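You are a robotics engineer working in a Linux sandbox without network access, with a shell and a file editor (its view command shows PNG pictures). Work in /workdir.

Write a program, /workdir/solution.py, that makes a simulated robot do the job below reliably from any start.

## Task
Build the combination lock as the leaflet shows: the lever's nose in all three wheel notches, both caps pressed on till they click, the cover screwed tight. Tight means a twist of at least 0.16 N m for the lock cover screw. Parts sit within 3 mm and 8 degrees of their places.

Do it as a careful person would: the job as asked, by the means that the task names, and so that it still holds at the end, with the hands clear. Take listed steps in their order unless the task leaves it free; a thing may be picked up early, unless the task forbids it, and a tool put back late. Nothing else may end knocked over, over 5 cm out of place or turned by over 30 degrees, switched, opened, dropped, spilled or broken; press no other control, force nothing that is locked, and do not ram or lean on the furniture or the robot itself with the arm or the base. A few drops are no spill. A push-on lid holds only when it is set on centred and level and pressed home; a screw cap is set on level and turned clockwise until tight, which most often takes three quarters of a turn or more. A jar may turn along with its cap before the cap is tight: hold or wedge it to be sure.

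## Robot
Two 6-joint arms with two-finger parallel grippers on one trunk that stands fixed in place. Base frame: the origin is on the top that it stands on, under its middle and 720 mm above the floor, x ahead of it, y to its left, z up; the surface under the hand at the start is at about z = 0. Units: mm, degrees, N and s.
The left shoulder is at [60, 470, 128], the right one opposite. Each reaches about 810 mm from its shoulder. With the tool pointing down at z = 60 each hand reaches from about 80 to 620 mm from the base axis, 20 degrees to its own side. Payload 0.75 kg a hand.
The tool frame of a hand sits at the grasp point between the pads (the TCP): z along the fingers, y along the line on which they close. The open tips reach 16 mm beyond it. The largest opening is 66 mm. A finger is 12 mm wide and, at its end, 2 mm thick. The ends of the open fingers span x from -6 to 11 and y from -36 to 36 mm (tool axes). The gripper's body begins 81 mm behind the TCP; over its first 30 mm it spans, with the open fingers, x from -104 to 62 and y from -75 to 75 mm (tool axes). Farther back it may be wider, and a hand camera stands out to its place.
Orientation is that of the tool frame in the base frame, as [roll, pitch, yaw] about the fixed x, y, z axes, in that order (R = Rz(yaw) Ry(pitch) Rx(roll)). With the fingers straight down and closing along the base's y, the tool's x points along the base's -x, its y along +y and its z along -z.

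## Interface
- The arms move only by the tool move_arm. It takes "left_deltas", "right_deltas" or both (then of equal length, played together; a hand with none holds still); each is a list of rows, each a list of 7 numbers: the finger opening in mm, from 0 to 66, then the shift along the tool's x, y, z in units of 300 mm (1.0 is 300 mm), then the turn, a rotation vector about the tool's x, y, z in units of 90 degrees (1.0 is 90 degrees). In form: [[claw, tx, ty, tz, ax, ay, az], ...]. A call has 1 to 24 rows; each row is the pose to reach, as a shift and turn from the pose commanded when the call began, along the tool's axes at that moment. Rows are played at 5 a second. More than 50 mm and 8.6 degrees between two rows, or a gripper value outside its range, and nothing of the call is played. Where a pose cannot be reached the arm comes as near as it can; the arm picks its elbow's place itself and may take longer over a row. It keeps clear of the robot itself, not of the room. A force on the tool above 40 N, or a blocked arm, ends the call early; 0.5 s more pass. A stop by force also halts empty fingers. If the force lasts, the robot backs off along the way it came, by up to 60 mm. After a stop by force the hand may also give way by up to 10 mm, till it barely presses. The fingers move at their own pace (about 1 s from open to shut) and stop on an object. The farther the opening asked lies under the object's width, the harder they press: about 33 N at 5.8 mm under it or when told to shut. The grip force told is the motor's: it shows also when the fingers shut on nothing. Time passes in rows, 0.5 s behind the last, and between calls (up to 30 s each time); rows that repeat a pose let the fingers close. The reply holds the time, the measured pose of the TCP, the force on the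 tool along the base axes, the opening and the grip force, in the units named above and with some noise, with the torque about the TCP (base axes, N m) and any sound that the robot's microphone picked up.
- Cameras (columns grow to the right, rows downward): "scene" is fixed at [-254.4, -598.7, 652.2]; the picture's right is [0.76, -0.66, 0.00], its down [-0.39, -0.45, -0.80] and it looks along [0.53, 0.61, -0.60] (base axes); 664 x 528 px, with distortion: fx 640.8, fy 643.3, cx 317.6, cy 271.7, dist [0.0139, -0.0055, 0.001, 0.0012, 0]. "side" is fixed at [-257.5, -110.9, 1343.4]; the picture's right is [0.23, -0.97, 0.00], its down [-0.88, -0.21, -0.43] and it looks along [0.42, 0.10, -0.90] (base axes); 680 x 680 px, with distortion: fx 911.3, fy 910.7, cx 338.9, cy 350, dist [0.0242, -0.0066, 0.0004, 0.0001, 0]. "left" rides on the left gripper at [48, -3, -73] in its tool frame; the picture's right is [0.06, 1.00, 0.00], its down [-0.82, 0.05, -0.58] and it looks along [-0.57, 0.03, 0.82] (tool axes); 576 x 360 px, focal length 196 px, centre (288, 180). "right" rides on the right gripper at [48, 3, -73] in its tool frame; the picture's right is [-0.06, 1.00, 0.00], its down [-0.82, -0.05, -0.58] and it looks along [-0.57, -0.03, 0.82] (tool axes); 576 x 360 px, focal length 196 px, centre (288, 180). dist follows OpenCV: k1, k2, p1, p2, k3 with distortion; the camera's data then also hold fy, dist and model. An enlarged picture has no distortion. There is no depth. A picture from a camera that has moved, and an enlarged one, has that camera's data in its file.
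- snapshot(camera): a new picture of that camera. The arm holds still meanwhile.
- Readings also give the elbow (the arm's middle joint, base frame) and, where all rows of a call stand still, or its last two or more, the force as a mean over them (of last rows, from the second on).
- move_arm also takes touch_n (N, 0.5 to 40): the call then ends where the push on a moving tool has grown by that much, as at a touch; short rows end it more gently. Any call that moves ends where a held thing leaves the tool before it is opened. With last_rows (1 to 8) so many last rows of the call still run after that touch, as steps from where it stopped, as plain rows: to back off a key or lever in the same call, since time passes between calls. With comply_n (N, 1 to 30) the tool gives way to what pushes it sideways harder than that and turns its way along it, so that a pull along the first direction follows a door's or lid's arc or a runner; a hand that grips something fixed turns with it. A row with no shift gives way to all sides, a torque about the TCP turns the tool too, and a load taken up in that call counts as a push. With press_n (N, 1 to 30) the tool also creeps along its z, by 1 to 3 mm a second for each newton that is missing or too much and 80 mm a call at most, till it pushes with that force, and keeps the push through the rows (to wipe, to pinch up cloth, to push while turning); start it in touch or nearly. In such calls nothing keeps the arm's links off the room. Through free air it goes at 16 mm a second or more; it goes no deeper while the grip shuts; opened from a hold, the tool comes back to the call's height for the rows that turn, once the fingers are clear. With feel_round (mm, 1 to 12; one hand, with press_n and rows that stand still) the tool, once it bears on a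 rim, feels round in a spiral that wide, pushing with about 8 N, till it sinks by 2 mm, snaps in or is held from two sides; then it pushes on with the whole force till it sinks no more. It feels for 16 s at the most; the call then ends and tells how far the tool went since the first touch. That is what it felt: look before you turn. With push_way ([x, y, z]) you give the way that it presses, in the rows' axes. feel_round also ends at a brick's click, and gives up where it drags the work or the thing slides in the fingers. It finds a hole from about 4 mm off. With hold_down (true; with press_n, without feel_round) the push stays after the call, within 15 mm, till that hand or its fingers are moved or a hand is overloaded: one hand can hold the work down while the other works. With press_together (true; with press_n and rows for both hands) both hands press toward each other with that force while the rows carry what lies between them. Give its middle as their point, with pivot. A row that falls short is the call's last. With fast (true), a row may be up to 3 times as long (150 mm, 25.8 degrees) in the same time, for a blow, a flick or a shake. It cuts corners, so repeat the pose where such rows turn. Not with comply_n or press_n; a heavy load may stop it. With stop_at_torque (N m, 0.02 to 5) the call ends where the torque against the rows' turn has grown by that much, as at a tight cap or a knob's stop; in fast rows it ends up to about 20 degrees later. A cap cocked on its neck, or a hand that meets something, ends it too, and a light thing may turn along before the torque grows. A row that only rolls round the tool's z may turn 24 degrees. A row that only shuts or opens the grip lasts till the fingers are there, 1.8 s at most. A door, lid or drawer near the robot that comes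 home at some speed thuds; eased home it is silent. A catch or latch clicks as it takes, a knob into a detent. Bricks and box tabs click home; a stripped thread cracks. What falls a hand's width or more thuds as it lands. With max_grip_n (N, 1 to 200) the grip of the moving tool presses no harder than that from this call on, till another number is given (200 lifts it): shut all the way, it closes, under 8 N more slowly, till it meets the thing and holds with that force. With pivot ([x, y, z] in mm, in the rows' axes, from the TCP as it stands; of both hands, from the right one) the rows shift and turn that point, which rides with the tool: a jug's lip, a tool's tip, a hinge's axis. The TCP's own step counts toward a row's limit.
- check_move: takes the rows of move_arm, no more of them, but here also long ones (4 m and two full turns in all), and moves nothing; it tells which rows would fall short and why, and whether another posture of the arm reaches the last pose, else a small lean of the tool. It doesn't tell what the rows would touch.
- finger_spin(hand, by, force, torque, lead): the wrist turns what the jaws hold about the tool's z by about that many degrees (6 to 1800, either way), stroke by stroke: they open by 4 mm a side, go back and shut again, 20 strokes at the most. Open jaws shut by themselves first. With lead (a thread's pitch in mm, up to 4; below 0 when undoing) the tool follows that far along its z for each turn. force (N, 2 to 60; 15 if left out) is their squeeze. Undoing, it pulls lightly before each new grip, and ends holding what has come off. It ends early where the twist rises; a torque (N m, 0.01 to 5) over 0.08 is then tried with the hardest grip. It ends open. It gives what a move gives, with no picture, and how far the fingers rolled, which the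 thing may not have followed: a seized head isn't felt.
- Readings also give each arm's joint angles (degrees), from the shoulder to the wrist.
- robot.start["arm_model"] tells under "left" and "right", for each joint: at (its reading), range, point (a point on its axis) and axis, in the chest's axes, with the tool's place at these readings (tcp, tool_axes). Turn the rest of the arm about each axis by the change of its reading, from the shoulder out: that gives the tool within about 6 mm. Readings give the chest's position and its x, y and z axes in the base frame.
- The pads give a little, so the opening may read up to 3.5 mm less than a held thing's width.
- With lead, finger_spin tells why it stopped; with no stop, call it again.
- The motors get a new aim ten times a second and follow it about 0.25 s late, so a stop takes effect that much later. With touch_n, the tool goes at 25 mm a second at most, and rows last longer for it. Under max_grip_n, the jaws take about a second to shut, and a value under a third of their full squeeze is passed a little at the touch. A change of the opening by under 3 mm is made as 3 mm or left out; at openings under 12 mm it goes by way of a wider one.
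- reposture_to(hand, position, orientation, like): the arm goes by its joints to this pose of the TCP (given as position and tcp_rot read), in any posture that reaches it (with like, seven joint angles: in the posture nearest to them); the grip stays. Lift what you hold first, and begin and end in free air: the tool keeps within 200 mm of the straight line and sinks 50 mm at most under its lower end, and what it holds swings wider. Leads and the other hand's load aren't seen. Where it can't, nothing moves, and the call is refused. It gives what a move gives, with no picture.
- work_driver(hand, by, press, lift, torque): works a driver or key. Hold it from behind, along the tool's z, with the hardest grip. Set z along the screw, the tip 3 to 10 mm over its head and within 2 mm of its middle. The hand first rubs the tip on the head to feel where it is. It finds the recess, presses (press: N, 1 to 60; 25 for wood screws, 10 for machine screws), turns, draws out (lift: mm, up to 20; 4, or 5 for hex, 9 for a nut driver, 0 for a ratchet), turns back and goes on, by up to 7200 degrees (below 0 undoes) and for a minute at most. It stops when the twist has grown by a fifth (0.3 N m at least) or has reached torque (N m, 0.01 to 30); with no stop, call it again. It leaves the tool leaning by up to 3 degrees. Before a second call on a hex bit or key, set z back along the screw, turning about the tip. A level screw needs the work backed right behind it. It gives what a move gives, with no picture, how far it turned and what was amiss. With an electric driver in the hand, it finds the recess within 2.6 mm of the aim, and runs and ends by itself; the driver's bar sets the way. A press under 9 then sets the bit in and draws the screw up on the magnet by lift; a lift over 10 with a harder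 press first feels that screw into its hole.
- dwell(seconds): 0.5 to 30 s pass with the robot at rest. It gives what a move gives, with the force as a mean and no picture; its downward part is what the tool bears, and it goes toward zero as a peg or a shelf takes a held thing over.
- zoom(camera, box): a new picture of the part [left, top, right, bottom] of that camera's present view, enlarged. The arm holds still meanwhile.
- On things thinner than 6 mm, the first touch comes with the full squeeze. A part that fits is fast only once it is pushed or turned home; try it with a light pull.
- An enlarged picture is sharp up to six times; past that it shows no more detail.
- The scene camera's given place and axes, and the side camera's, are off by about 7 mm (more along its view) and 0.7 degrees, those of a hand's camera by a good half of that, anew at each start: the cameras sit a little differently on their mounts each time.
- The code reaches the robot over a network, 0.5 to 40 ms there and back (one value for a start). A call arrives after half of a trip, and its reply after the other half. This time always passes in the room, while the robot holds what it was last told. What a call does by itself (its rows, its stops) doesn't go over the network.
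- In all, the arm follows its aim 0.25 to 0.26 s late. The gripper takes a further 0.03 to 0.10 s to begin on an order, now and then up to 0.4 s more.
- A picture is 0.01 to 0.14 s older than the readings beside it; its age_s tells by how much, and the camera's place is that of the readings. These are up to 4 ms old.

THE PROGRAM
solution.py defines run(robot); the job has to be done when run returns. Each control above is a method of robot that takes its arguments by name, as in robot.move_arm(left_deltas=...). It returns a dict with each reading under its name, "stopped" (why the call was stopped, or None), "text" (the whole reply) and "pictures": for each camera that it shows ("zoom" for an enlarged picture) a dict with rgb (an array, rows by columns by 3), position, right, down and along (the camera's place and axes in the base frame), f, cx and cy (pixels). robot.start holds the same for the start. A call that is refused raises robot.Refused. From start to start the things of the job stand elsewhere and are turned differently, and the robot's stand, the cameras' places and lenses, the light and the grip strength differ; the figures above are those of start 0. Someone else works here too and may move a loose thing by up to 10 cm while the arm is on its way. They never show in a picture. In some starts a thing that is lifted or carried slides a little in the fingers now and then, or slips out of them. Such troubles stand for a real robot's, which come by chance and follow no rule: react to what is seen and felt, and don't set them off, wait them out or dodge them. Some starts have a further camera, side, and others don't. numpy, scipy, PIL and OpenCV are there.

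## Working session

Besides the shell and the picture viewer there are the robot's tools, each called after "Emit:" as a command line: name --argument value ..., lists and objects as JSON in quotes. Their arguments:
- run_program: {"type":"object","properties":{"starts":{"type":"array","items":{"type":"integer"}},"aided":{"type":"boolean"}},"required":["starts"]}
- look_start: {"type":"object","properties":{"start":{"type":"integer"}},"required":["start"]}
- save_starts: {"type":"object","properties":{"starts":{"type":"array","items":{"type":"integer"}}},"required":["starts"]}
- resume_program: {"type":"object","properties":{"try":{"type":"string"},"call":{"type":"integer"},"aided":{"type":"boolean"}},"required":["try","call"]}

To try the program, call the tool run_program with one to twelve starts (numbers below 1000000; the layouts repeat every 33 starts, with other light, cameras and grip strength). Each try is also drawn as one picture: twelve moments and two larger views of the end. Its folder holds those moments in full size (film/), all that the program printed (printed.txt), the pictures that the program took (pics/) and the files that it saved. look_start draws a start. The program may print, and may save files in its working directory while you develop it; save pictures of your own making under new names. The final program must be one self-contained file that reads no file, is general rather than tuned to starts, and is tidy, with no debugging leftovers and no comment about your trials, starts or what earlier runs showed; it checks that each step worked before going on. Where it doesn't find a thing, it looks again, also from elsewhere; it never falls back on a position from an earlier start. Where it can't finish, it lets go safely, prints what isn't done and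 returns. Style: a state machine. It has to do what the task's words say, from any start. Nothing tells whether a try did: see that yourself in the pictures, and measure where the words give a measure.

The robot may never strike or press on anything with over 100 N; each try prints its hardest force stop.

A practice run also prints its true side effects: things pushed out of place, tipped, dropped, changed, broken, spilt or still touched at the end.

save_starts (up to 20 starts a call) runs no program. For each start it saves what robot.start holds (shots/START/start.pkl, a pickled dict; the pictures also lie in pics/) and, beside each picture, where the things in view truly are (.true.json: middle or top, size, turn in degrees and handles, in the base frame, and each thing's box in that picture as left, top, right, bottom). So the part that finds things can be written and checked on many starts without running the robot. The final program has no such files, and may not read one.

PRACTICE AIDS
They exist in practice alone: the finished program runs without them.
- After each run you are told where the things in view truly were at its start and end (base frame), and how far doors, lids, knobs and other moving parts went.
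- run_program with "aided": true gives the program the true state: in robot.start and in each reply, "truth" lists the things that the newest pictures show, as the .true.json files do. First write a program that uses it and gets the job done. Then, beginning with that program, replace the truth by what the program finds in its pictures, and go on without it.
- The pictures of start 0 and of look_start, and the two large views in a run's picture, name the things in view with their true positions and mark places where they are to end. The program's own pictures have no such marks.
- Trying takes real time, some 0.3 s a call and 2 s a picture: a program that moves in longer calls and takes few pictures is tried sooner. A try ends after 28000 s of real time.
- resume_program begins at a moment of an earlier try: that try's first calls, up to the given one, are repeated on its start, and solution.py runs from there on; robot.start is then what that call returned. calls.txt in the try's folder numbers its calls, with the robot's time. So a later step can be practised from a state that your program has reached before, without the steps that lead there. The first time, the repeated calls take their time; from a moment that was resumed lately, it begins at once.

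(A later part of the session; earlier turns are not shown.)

```bash
cd /workdir && wc -l src/* dev/*.py && ls
```

```text
    26 src/00_head.py
    67 src/10_geometry.py
   201 src/20_arm.py
   178 src/30_camera.py
   240 src/40_shape.py
   184 src/50_parts.py
   242 src/60_space.py
   398 src/70_bench.py
   224 src/75_handling.py
   440 src/80_job.py
     9 dev/col.py
    30 dev/ctx.py
    27 dev/det.py
    68 dev/e10.py
    65 dev/e5.py
    24 dev/e6.py
     8 dev/e7.py
     8 dev/e8.py
    13 dev/e9.py
     7 dev/ed.py
    24 dev/fake.py
    50 dev/h.py
     1 dev/known.py
    22 dev/lap.py
    24 dev/log.py
     2 dev/mk.py
   111 dev/off.py
    41 dev/plan.py
    19 dev/prep.py
    14 dev/push.py
    15 dev/ref.py
  2782 total
build.py
core.py
ctl.py
dev
exp
kfit.py
mont.py
ortho.py
pics
py
runs
sfm.py
shots
solution.py
src
start0
```

```bash
cd /workdir && cat src/80_job.py
```

```text
# ---------------------------------------------------------------- the job

NUDGES = [(-1.3, 0), (1.3, 0), (0, 1.3), (0, -1.3), (0, 0), (-2.6, 0), (2.6, 0),
          (-1.5, 1.8), (1.5, -1.8), (-1.5, -1.8), (1.5, 1.8)]
TIGHT_TORQUE, SCREW_HEAD, MAX_TROUBLES = 0.33, (0, 0, 4.1), 12


class Job(Handling):
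    """The state machine: every state is a method that returns the next one."""

    def __init__(self, robot):
        super().__init__(robot)
        self.slack_screws = [part for part in self.bench.parts if part.kind is screw]
        self.driver_home = self.fetch = None
        self.shunned, self.troubles = [], []
        self.laps = self.pecks = self.clicks = 0
        self.tries = Counter()
        self.over_seat = self.felt_home = self.looked_closer = False

    def run(self, state):
        while state:
            try:
                if checkpoint(self, state): break #dev
                state = state()
            except (Trouble, ValueError, IndexError, cv2.error) as trouble:
                note_trouble(state, trouble) #dev
                state = self.recover(state, trouble)
        self.report()

    def recover(self, failed, trouble):
        """The state to go on with after a step has failed."""
        self.troubles.append(str(trouble))
        if self.move:
            self.shunned += [pose @ self.move.grip for pose in (self.move.start, self.move.goal)]
        if len(self.troubles) > MAX_TROUBLES + 4:
            return None
        return self.clear if self.held is None or failed == self.put_back else self.put_back

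    def count(self, step, most):
        """Give up on a step that keeps coming round."""
        self.tries[step] += 1
        if self.tries[step] > most:
            raise Trouble(f'too many tries to {step} the {self.part.name}')

    def report(self):
        undone = [f'fit the {part.name}' for part in self.bench.parts if not part.fitted]
        undone += [f'tighten {part.name}' for part in self.slack_screws]
        if self.fetch and not self.driver_is_home():
            undone.append('put the screwdriver back')
        if undone:
            print(f'Not done: {", ".join(undone)}. The last trouble: {self.troubles[-1]}.')
        else:
            print('The lock is built.')

    def driver_is_home(self):
        pose = self.bench.driver.pose
        return pose is not None and (norm(apply(pose, DRIVER.middle) - apply(self.driver_home, DRIVER.middle)) < 20
                                     and angle_between(pose[:3, Z], self.driver_home[:3, Z]) < 12)

    # ------------------------------------------------------------ finding things

    def survey(self):
        """Photograph the bench with both hands, calibrate them and find all things."""
        views = []
        self.laps += 1
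        self.move = None
        for arm in self.arms:
            self.park(self.partner(arm))
            arm.opening, arm.mount = WIDE_OPEN, arm.told_mount
            arm.regain_step()
            box = (SURVEY_BOX * np.tile(arm.frame, 2)).astype(int).tolist()
            for joints in survey_postures(arm, self.laps - 1):
                if not arm.follow(([joints], 40)):
                    raise Trouble('the arm was stopped during the survey')
                views.append(View(arm, self.link.call('zoom', camera=arm.side, box=box)['pictures']['zoom']))
            arm.follow(([arm.inverse(parking(arm))], 40))
        error = calibrate(self.arms, views)
        note('CAL', error, [arm.offset for arm in self.arms], [pose_step(shift(*-arm.shoulder) @ arm.stand) for arm in self.arms]) #dev
        if error > 1.5:
            raise Trouble('the cameras could not be calibrated')
        self.bench.take_stock(Survey(views))
        edge_maps.cache_clear()
        if not self.fetch:
            self.driver_home = self.bench.driver.pose
        self.tries.clear()
        return self.choose

    def choose(self):
        part = next((part for part in self.bench.parts if not part.fitted), self.bench.driver)
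        if part is not self.part:
            self.part, self.shunned, self.clicks = part, [], self.link.clicks
            self.tries.clear()
        if not self.slack_screws and self.driver_is_home():
            return self.finish
        return self.plan

    def plan(self):
        """Choose arm and grip, and a place to set the part down if no one grip takes it all the way."""
        part, bench, finishers = self.part, self.bench, self.arms
        self.move = None
        if part.pose is None:
            return self.look_closer
        self.count('plan for', 10)
        if part is not bench.driver:
            goal = self.lock @ part.target
        elif self.slack_screws:
            finishers = [max(self.arms, key=lambda arm: norm(arm.shoulder - bench.lock.middle))]
            goal = shift(300, 0, 210) @ rot(Z, 90 * finishers[0].sign) @ rot(Y, 60) @ shift(z=-120)
        else:
            goal = self.driver_home
        for trim in (0, 8, 16):
            self.space = bench.space(part, trim)
            self.space.shunned = self.shunned
            task = self.space, self.arms, finishers, part.kind, part.pose, goal
            move = plan_move(*task, [])
            if move.cost > 2 * MOVE_COST:
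                move = plan_move(*task, self.stations())
            if np.isfinite(move.cost):
                break
        else:
            if not self.looked_closer:
                part.leads.insert(0, part.middle[:2])
                return self.look_closer
            raise Trouble(f'no grip leads the {part.name} to its place')
        self.move, part.pose = move, move.start
        m = move; note('PLAN', part.name, m.arm.side, round(m.cost, 1), 'final' if m.final else m.goal[:3, 3], 'tilts', [round(float(angle_between((p @ m.grip)[:3, 2], -UP))) for p in (m.start, m.goal)], m.arm.inverse(m.start @ m.grip).round(), m.arm.inverse(m.goal @ m.grip).round(), 'pt', inv(m.grip)[:3, 3]) #dev
        self.park(self.partner(move.arm))
        return self.preview if part.kind is cover and move.final else self.approach

    def preview(self):
        """Sight the lock from where the cover will go on, since the cover will hide it."""
        seat = inv(self.lock) @ self.move.goal
        self.hover(self.arm, shift(z=HOVER) @ self.move.goal @ self.move.grip, jaw_opening(self.move.width))
        self.sight_lock()
        self.move.goal = self.lock @ seat
        return self.approach

    def approach(self):
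        """Bring the open hand over the part and see exactly how it lies."""
        part, move = self.part, self.move
        self.hover(self.arm, shift(z=HOVER) @ part.pose @ move.grip, jaw_opening(move.width))
        view = look(self.arm, part.shape, part.pose, 10)
        spread = (3, 3, 0.7, 0.3, 0.3, 4)
        found = fit(part.shape, part.pose, [view], spread, 2.5, others=self.others)
        note('AT', part.name, round(found.score, 2), found.seen) #dev
        if part.kind in HOLLOW_KINDS:
            flipped = fit(part.shape, found.pose @ part.shape.flip, [view], spread, 1.5, others=self.others)
            note('  hollow', round(hollowness(part.shape, found.pose, [view], self.others), 2), 'flipped', round(flipped.score, 2), round(part.pose[2, 2], 1)) #dev
            if flipped.score - found.score > 0.3 * hollowness(part.shape, found.pose, [view], self.others) + 0.02:
                part.pose = flipped.pose
                return self.plan
        if found.score < (0.25 if self.looked_closer else 0.42):
            part.leads.insert(0, part.middle[:2])
            return self.look_closer
        part.pose = found.pose
        return self.grasp

    def look_closer(self):
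        """Go to the next spot where the part may be, and look at it from several sides."""
        part, bench, views = self.part, self.bench, []
        part.pose = self.move = None
        if not part.leads:
            raise Trouble(f'the {part.name} is not to be seen')
        spot = part.leads.pop(0)
        self.space = bench.space()
        point = np.r_[spot, min(self.space.height[map_cells(spot)], 85) + 5]
        arm, tools = max(((arm, self.space.vantages(arm, point)) for arm in self.arms),
                         key=lambda option: len(option[1]) - norm(option[0].shoulder - point) / 1000)
        self.park(self.partner(arm))
        arm.opening = WIDE_OPEN
        for tool in tools:
            self.travel(arm, tool)
            views.append(take_view(arm, point + (part.shape.radius + 25) * STAR))
        self.looked_closer = bench.identify(part, spot, views)
        return self.plan

    # ------------------------------------------------------------ picking and placing

    def grasp(self):
        part, move, arm = self.part, self.move, self.arm
        grasp = part.pose @ move.grip
        clear = apply(part.pose, part.shape.corners)[:, Z].max() - apply(grasp, (0, 0, FINGER_TIP))[Z] + 3
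        arm.land(grasp, 1.3, clear, tries=3)
        arm.grip(0)
        miss = apply(inv(arm.pose), grasp[:3, 3]) * (1, 0, 1)
        note('  grip', arm.read('grip_width'), arm.read('grip_force'), 'miss', miss) #dev
        if not -6 < arm.read('grip_width') - move.width < 1.5:
            raise Trouble(f'the fingers did not close on the {part.name} as they should')
        self.held = self.gripped = shift(*miss) @ inv(move.grip)
        self.looked_closer = False
        self.rise(arm, HOVER)
        if move.final and part.kind is not driver:
            return self.align
        return self.hand_over if move.final and self.slack_screws else self.set_down

    def set_down(self):
        part, move, arm = self.part, self.move, self.arm
        self.carry(shift(z=24) @ move.goal)
        arm.land(shift(z=9) @ move.goal @ inv(self.held), 2.0, tries=2)
        corners = apply(move.goal, part.shape.corners)
        part.pose = shift(z=min(self.space.height[map_cells(corners)].max() - corners[:, Z].min(), 0)) @ move.goal
        tool = part.pose @ inv(self.held)
        arm.go(shift(z=1 + self.least_lift(shift(z=1) @ tool, 4)) @ tool, 3)
        self.let_go()
        if part.kind.leans(part.pose):
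            part.leads = [part.middle[:2]]
            return self.look_closer
        view = look(arm, part.shape, part.pose, 15)
        found = likeliest([fit(part.shape, part.pose, [view], (reach, reach, 0.3, 0.3, 0.3, 8), reach, others=self.others)
                           for reach in (2.5, 7)])
        note('DOWN', part.name, round(found.score, 2)) #dev
        part.pose, part.leads = found.pose, []
        return self.choose

    # ------------------------------------------------------------ fitting a part

    def align(self):
        part = self.part
        self.seat = shift(z=-part.drop) @ inv(self.lock) @ self.move.goal
        self.nudge, self.pecks, self.felt_home = np.zeros(2), 0, False
        self.carry(shift(z=part.entry + 26) @ self.lock @ self.seat)
        self.over_seat = True
        self.arm.land(self.home(part.entry + 12), 1.0, tries=1)
        self.sight_held()
        return self.enter

    def enter(self):
        """Bring the part onto its pin or into its hole."""
        part = self.part
        self.arm.land(self.home(part.entry + 3), 0.8)
        if not self.lower(part.entry - 5) and self.height() > part.entry - 2:
            return self.peck
        return {post_cap: self.press, lever_cap: self.press, screw: self.push_in}.get(part.kind, self.insert)

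    def peck(self):
        """Lift off the rim and aim a little to the side."""
        arm = self.arm
        arm.go(self.home(self.part.entry + 12), 6)
        if self.pecks == len(NUDGES):
            raise Trouble(f'the {self.part.name} does not find its way in')
        if not arm.in_step:
            arm.regain_step()
        self.sight_held()
        self.nudge = apply(rot(Z, heading(arm.pose[:3, X])), (*NUDGES[self.pecks], 0))[:2]
        self.pecks += 1
        note('  PECK', self.nudge) #dev
        return self.enter

    def press(self):
        """Push a cap on until it clicks."""
        for depth in (1, 4, 7, 10, 13):
            if self.link.clicks == self.clicks:
                self.lower(-depth)
        if self.link.clicks == self.clicks:
            return self.peck
        self.arm.go(self.home(self.height()), 5)
        self.let_go()
        return self.inspect

    def push_in(self):
        """Push a screw down its hole until it stands on the thread."""
        for height in self.part.drop - np.array([2, 5, 8, 11]):
            self.lower(height)
            if self.height() > height + 5:
                break
        if self.height() > self.part.drop + 3.5:
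            return self.peck
        self.arm.go(self.home(self.height() - 1), 3)
        self.let_go()
        return self.run_down

    def insert(self):
        """Take the part down as far as the fingers can follow it."""
        part = self.part
        lowest = self.least_lift(self.home(), part.drop + 1)
        for height in np.r_[np.arange(self.height() - 8, lowest + 2, -8), lowest]:
            if not self.lower(height, (0, 4)) and not self.wiggle(height):
                break
        self.felt_home = self.height() < 2.5
        self.let_go()
        return self.inspect

    def run_down(self):
        """Turn the standing screw in with the fingertips, stroke by stroke."""
        opening, choices = jaw_opening(11), []
        self.count('turn in', 3)
        tools = rot(Z, np.arange(0, 360, 5)) @ shift(z=FINGER_TIP + 0.7) @ DOWN @ shift(x=-1)
        for arm in self.arms:
            rolls = np.nan_to_num(arm.inverse(self.lock @ self.part.seat @ tools)[:, 5], nan=999)
            tool = tools[abs(rolls + 150 * arm.sign).argmin()]
            cost = self.space.posture_cost(arm, shift(z=np.array([0, 45])) @ self.lock @ self.part.seat @ tool).max()
            choices.append((cost + (arm is not self.arm), arm, tool))
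        _, arm, tool = min(choices, key=lambda choice: choice[0])
        self.move.arm = arm
        self.park(self.partner(arm))
        self.hover(arm, shift(z=30) @ self.lock @ self.part.seat @ tool, opening)
        self.sight_seated()
        arm.land(self.lock @ self.part.seat @ tool, 0.7, clear=12)
        for _ in range(8):
            if arm.grip(0) < 7:
                raise Trouble(f'the fingers missed the head of {self.part.name}')
            arm.roll(300 * arm.sign)
            note('  stroke', arm.read('grip_width'), arm.read('torque'), (arm.pose @ inv(tool))[:3, 3] - (self.lock @ self.part.seat)[:3, 3]) #dev
            arm.grip(opening)
            arm.roll(-300 * arm.sign)
        self.rise(arm, 30)
        return self.inspect

    def inspect(self):
        """See how the part sits in the lock; take it again if it sits wrong."""
        part = self.part
        self.over_seat = False
        view, height = self.sight_seated()
        if part.kind is screw and (height > 3 or not self.tries['turn in']):
            return self.run_down
        twist = 0
        if part.kind is wheel:
            part.pose = find_notch(part.pose, view, self.others)
            twist = wrap(heading(part.pose[:3, X]) - heading(self.lock[:3, X]))
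            note('NOTCH', round(twist, 1)) #dev
        if part.kind in (post_cap, lever_cap):
            good = self.link.clicks > self.clicks
        else:
            good = height < (6 if self.felt_home else 3.5) and abs(twist) < 2.5
        if not good:
            return self.plan
        if part.kind is bolt:
            self.follow_bolt(view)
        part.fitted = True
        self.bench.place_lock(self.lock)
        return self.choose

    def follow_bolt(self, view):
        """The lever and its cap go where the bolt's pin really is."""
        found = fit(BOLT, self.lock @ self.part.seat, [view], (0.7, 0.7, 0.05, 0.02, 0.02, 1), 1.5, others=self.others)
        change = inv(self.lock) @ found.pose @ inv(self.part.seat)
        note('BOLT', pose_step(inv(self.lock @ self.part.seat) @ found.pose)) #dev
        for rider in self.bench.parts:
            if rider.kind in (bolt, lever, lever_cap):
                rider.seat = shift(*apply(change, rider.seat[:3, 3]) - rider.seat[:3, 3]) @ rider.seat

    # ------------------------------------------------------------ the screwdriver

    def hand_over(self):
        """Pass the screwdriver to the hand that will hold it from behind."""
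        move, taker = self.move, self.partner(self.arm)
        self.fetch = move
        self.carry(shift(z=14) @ move.goal)
        self.arm.land(move.goal @ inv(self.held), 2, tries=1)
        grips = rot(Z, np.array([90, 270])) @ AXIAL_GRIP
        grip = grips[np.nanargmin(abs(taker.inverse(move.goal @ grips)[:, 5]))]
        self.take_over(Move(taker, move.goal, move.goal, grip, HANDLE_WIDTH), 100)
        return self.aim_driver

    def aim_driver(self):
        """Bring the tip over the head of the next screw."""
        arm, target = self.arm, self.slack_screws[0]
        self.count('aim', 14)
        head = apply(target.pose, SCREW_HEAD)
        pose = self.driving_pose(head)
        self.carry(shift(z=24) @ pose)
        arm.land(shift(z=10) @ pose @ inv(self.held), 1.0, tries=1)
        view = take_view(arm, head + 22 * STAR)
        self.sight_driver(view)
        found = fit(SCREW, target.pose, [view], (2, 2, 0.3, 0.1, 0.1, 0.1), 2.5, others=self.bench.others())
        note('  tip in hand', self.held[:3, 3] - self.gripped[:3, 3], 'head', round(found.score, 2), found.pose[:3, 3] - target.pose[:3, 3]) #dev
        target.pose = found.pose
        return self.tighten

    def tighten(self):
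        """Press the tip into the head and turn until the torque rises."""
        arm, target = self.arm, self.slack_screws[0]
        head = apply(target.pose, SCREW_HEAD)
        pose = self.driving_pose(head)
        note('  lean', angle_between(pose[:3, 2], UP)) #dev
        arm.land(shift(z=5) @ pose @ inv(self.held), 0.8)
        arm.go(shift(z=-12) @ pose @ inv(self.held), 3)
        note('  in', (arm.pose @ self.held)[:3, 3] - head, arm.read('wrist_force')) #dev
        joints = arm.inverse(shift(z=-12) @ pose @ rot(Z, -np.arange(4, 280, 4)) @ inv(self.held))
        if arm.send([arm.command_for(row) for row in joints], stop_at_torque=TIGHT_TORQUE):
            arm.aim = joints[-1]
        stalled = 'torque' in (self.link.reading['stopped'] or '')
        tip = (arm.pose @ self.held)[:3, 3] - head
        note('TIGHTEN', stalled, tip, 'turned', arm.joints[5] - joints[0, 5], self.link.reading['stopped']) #dev
        self.check_hold()
        arm.go(shift(z=16) @ arm.pose, 4)
        if stalled and norm(tip[:2]) < 5 and tip[Z] < 3:
            self.slack_screws.pop(0)
        return self.aim_driver if self.slack_screws else self.hand_back

    def hand_back(self):
        """Give the screwdriver back to the hand that fetched it."""
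        self.rise(self.arm, 20)
        self.carry(shift(z=14) @ self.move.start)
        self.arm.land(self.move.start @ inv(self.held), 2, tries=1)
        fetch = self.fetch
        self.take_over(Move(fetch.arm, fetch.start, fetch.start, fetch.grip, fetch.width), 70)
        return self.set_down

    # ------------------------------------------------------------ backing out and ending

    def put_back(self):
        """After a failed step, set down what is still in the fingers."""
        self.arm.grip(0)
        if self.holding():
            self.over_seat = False
            if self.move.width == HANDLE_WIDTH:
                self.hand_back()
            else:
                self.rise(self.arm, max(self.part.mouth + 8 - apply(self.arm.pose @ self.held, self.part.shape.corners)[:, Z].min(), 0))
            self.move.goal = plan_retreat(self.space, self.move, self.part.kind, self.stations())
            self.set_down()
        return self.clear

    def clear(self):
        """Let go, and lift both hands away for a new look."""
        if self.move:
            if self.holding():
                self.feel_down()
            self.let_go()
            if self.over_seat:
                return self.inspect
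        for arm in self.arms:
            self.rise(arm, max(170 - arm.pose[Z, 3], 0))
            arm.regain_step()
            try:
                self.park(arm)
            except Trouble:
                arm.follow(([arm.inverse(parking(arm))], 25))
        return self.survey if len(self.troubles) < MAX_TROUBLES else None

    def finish(self):
        self.space = self.bench.space()
        for arm in self.arms:
            self.park(arm)


def run(robot):
    job = Job(robot)
    job.run(job.survey)
```

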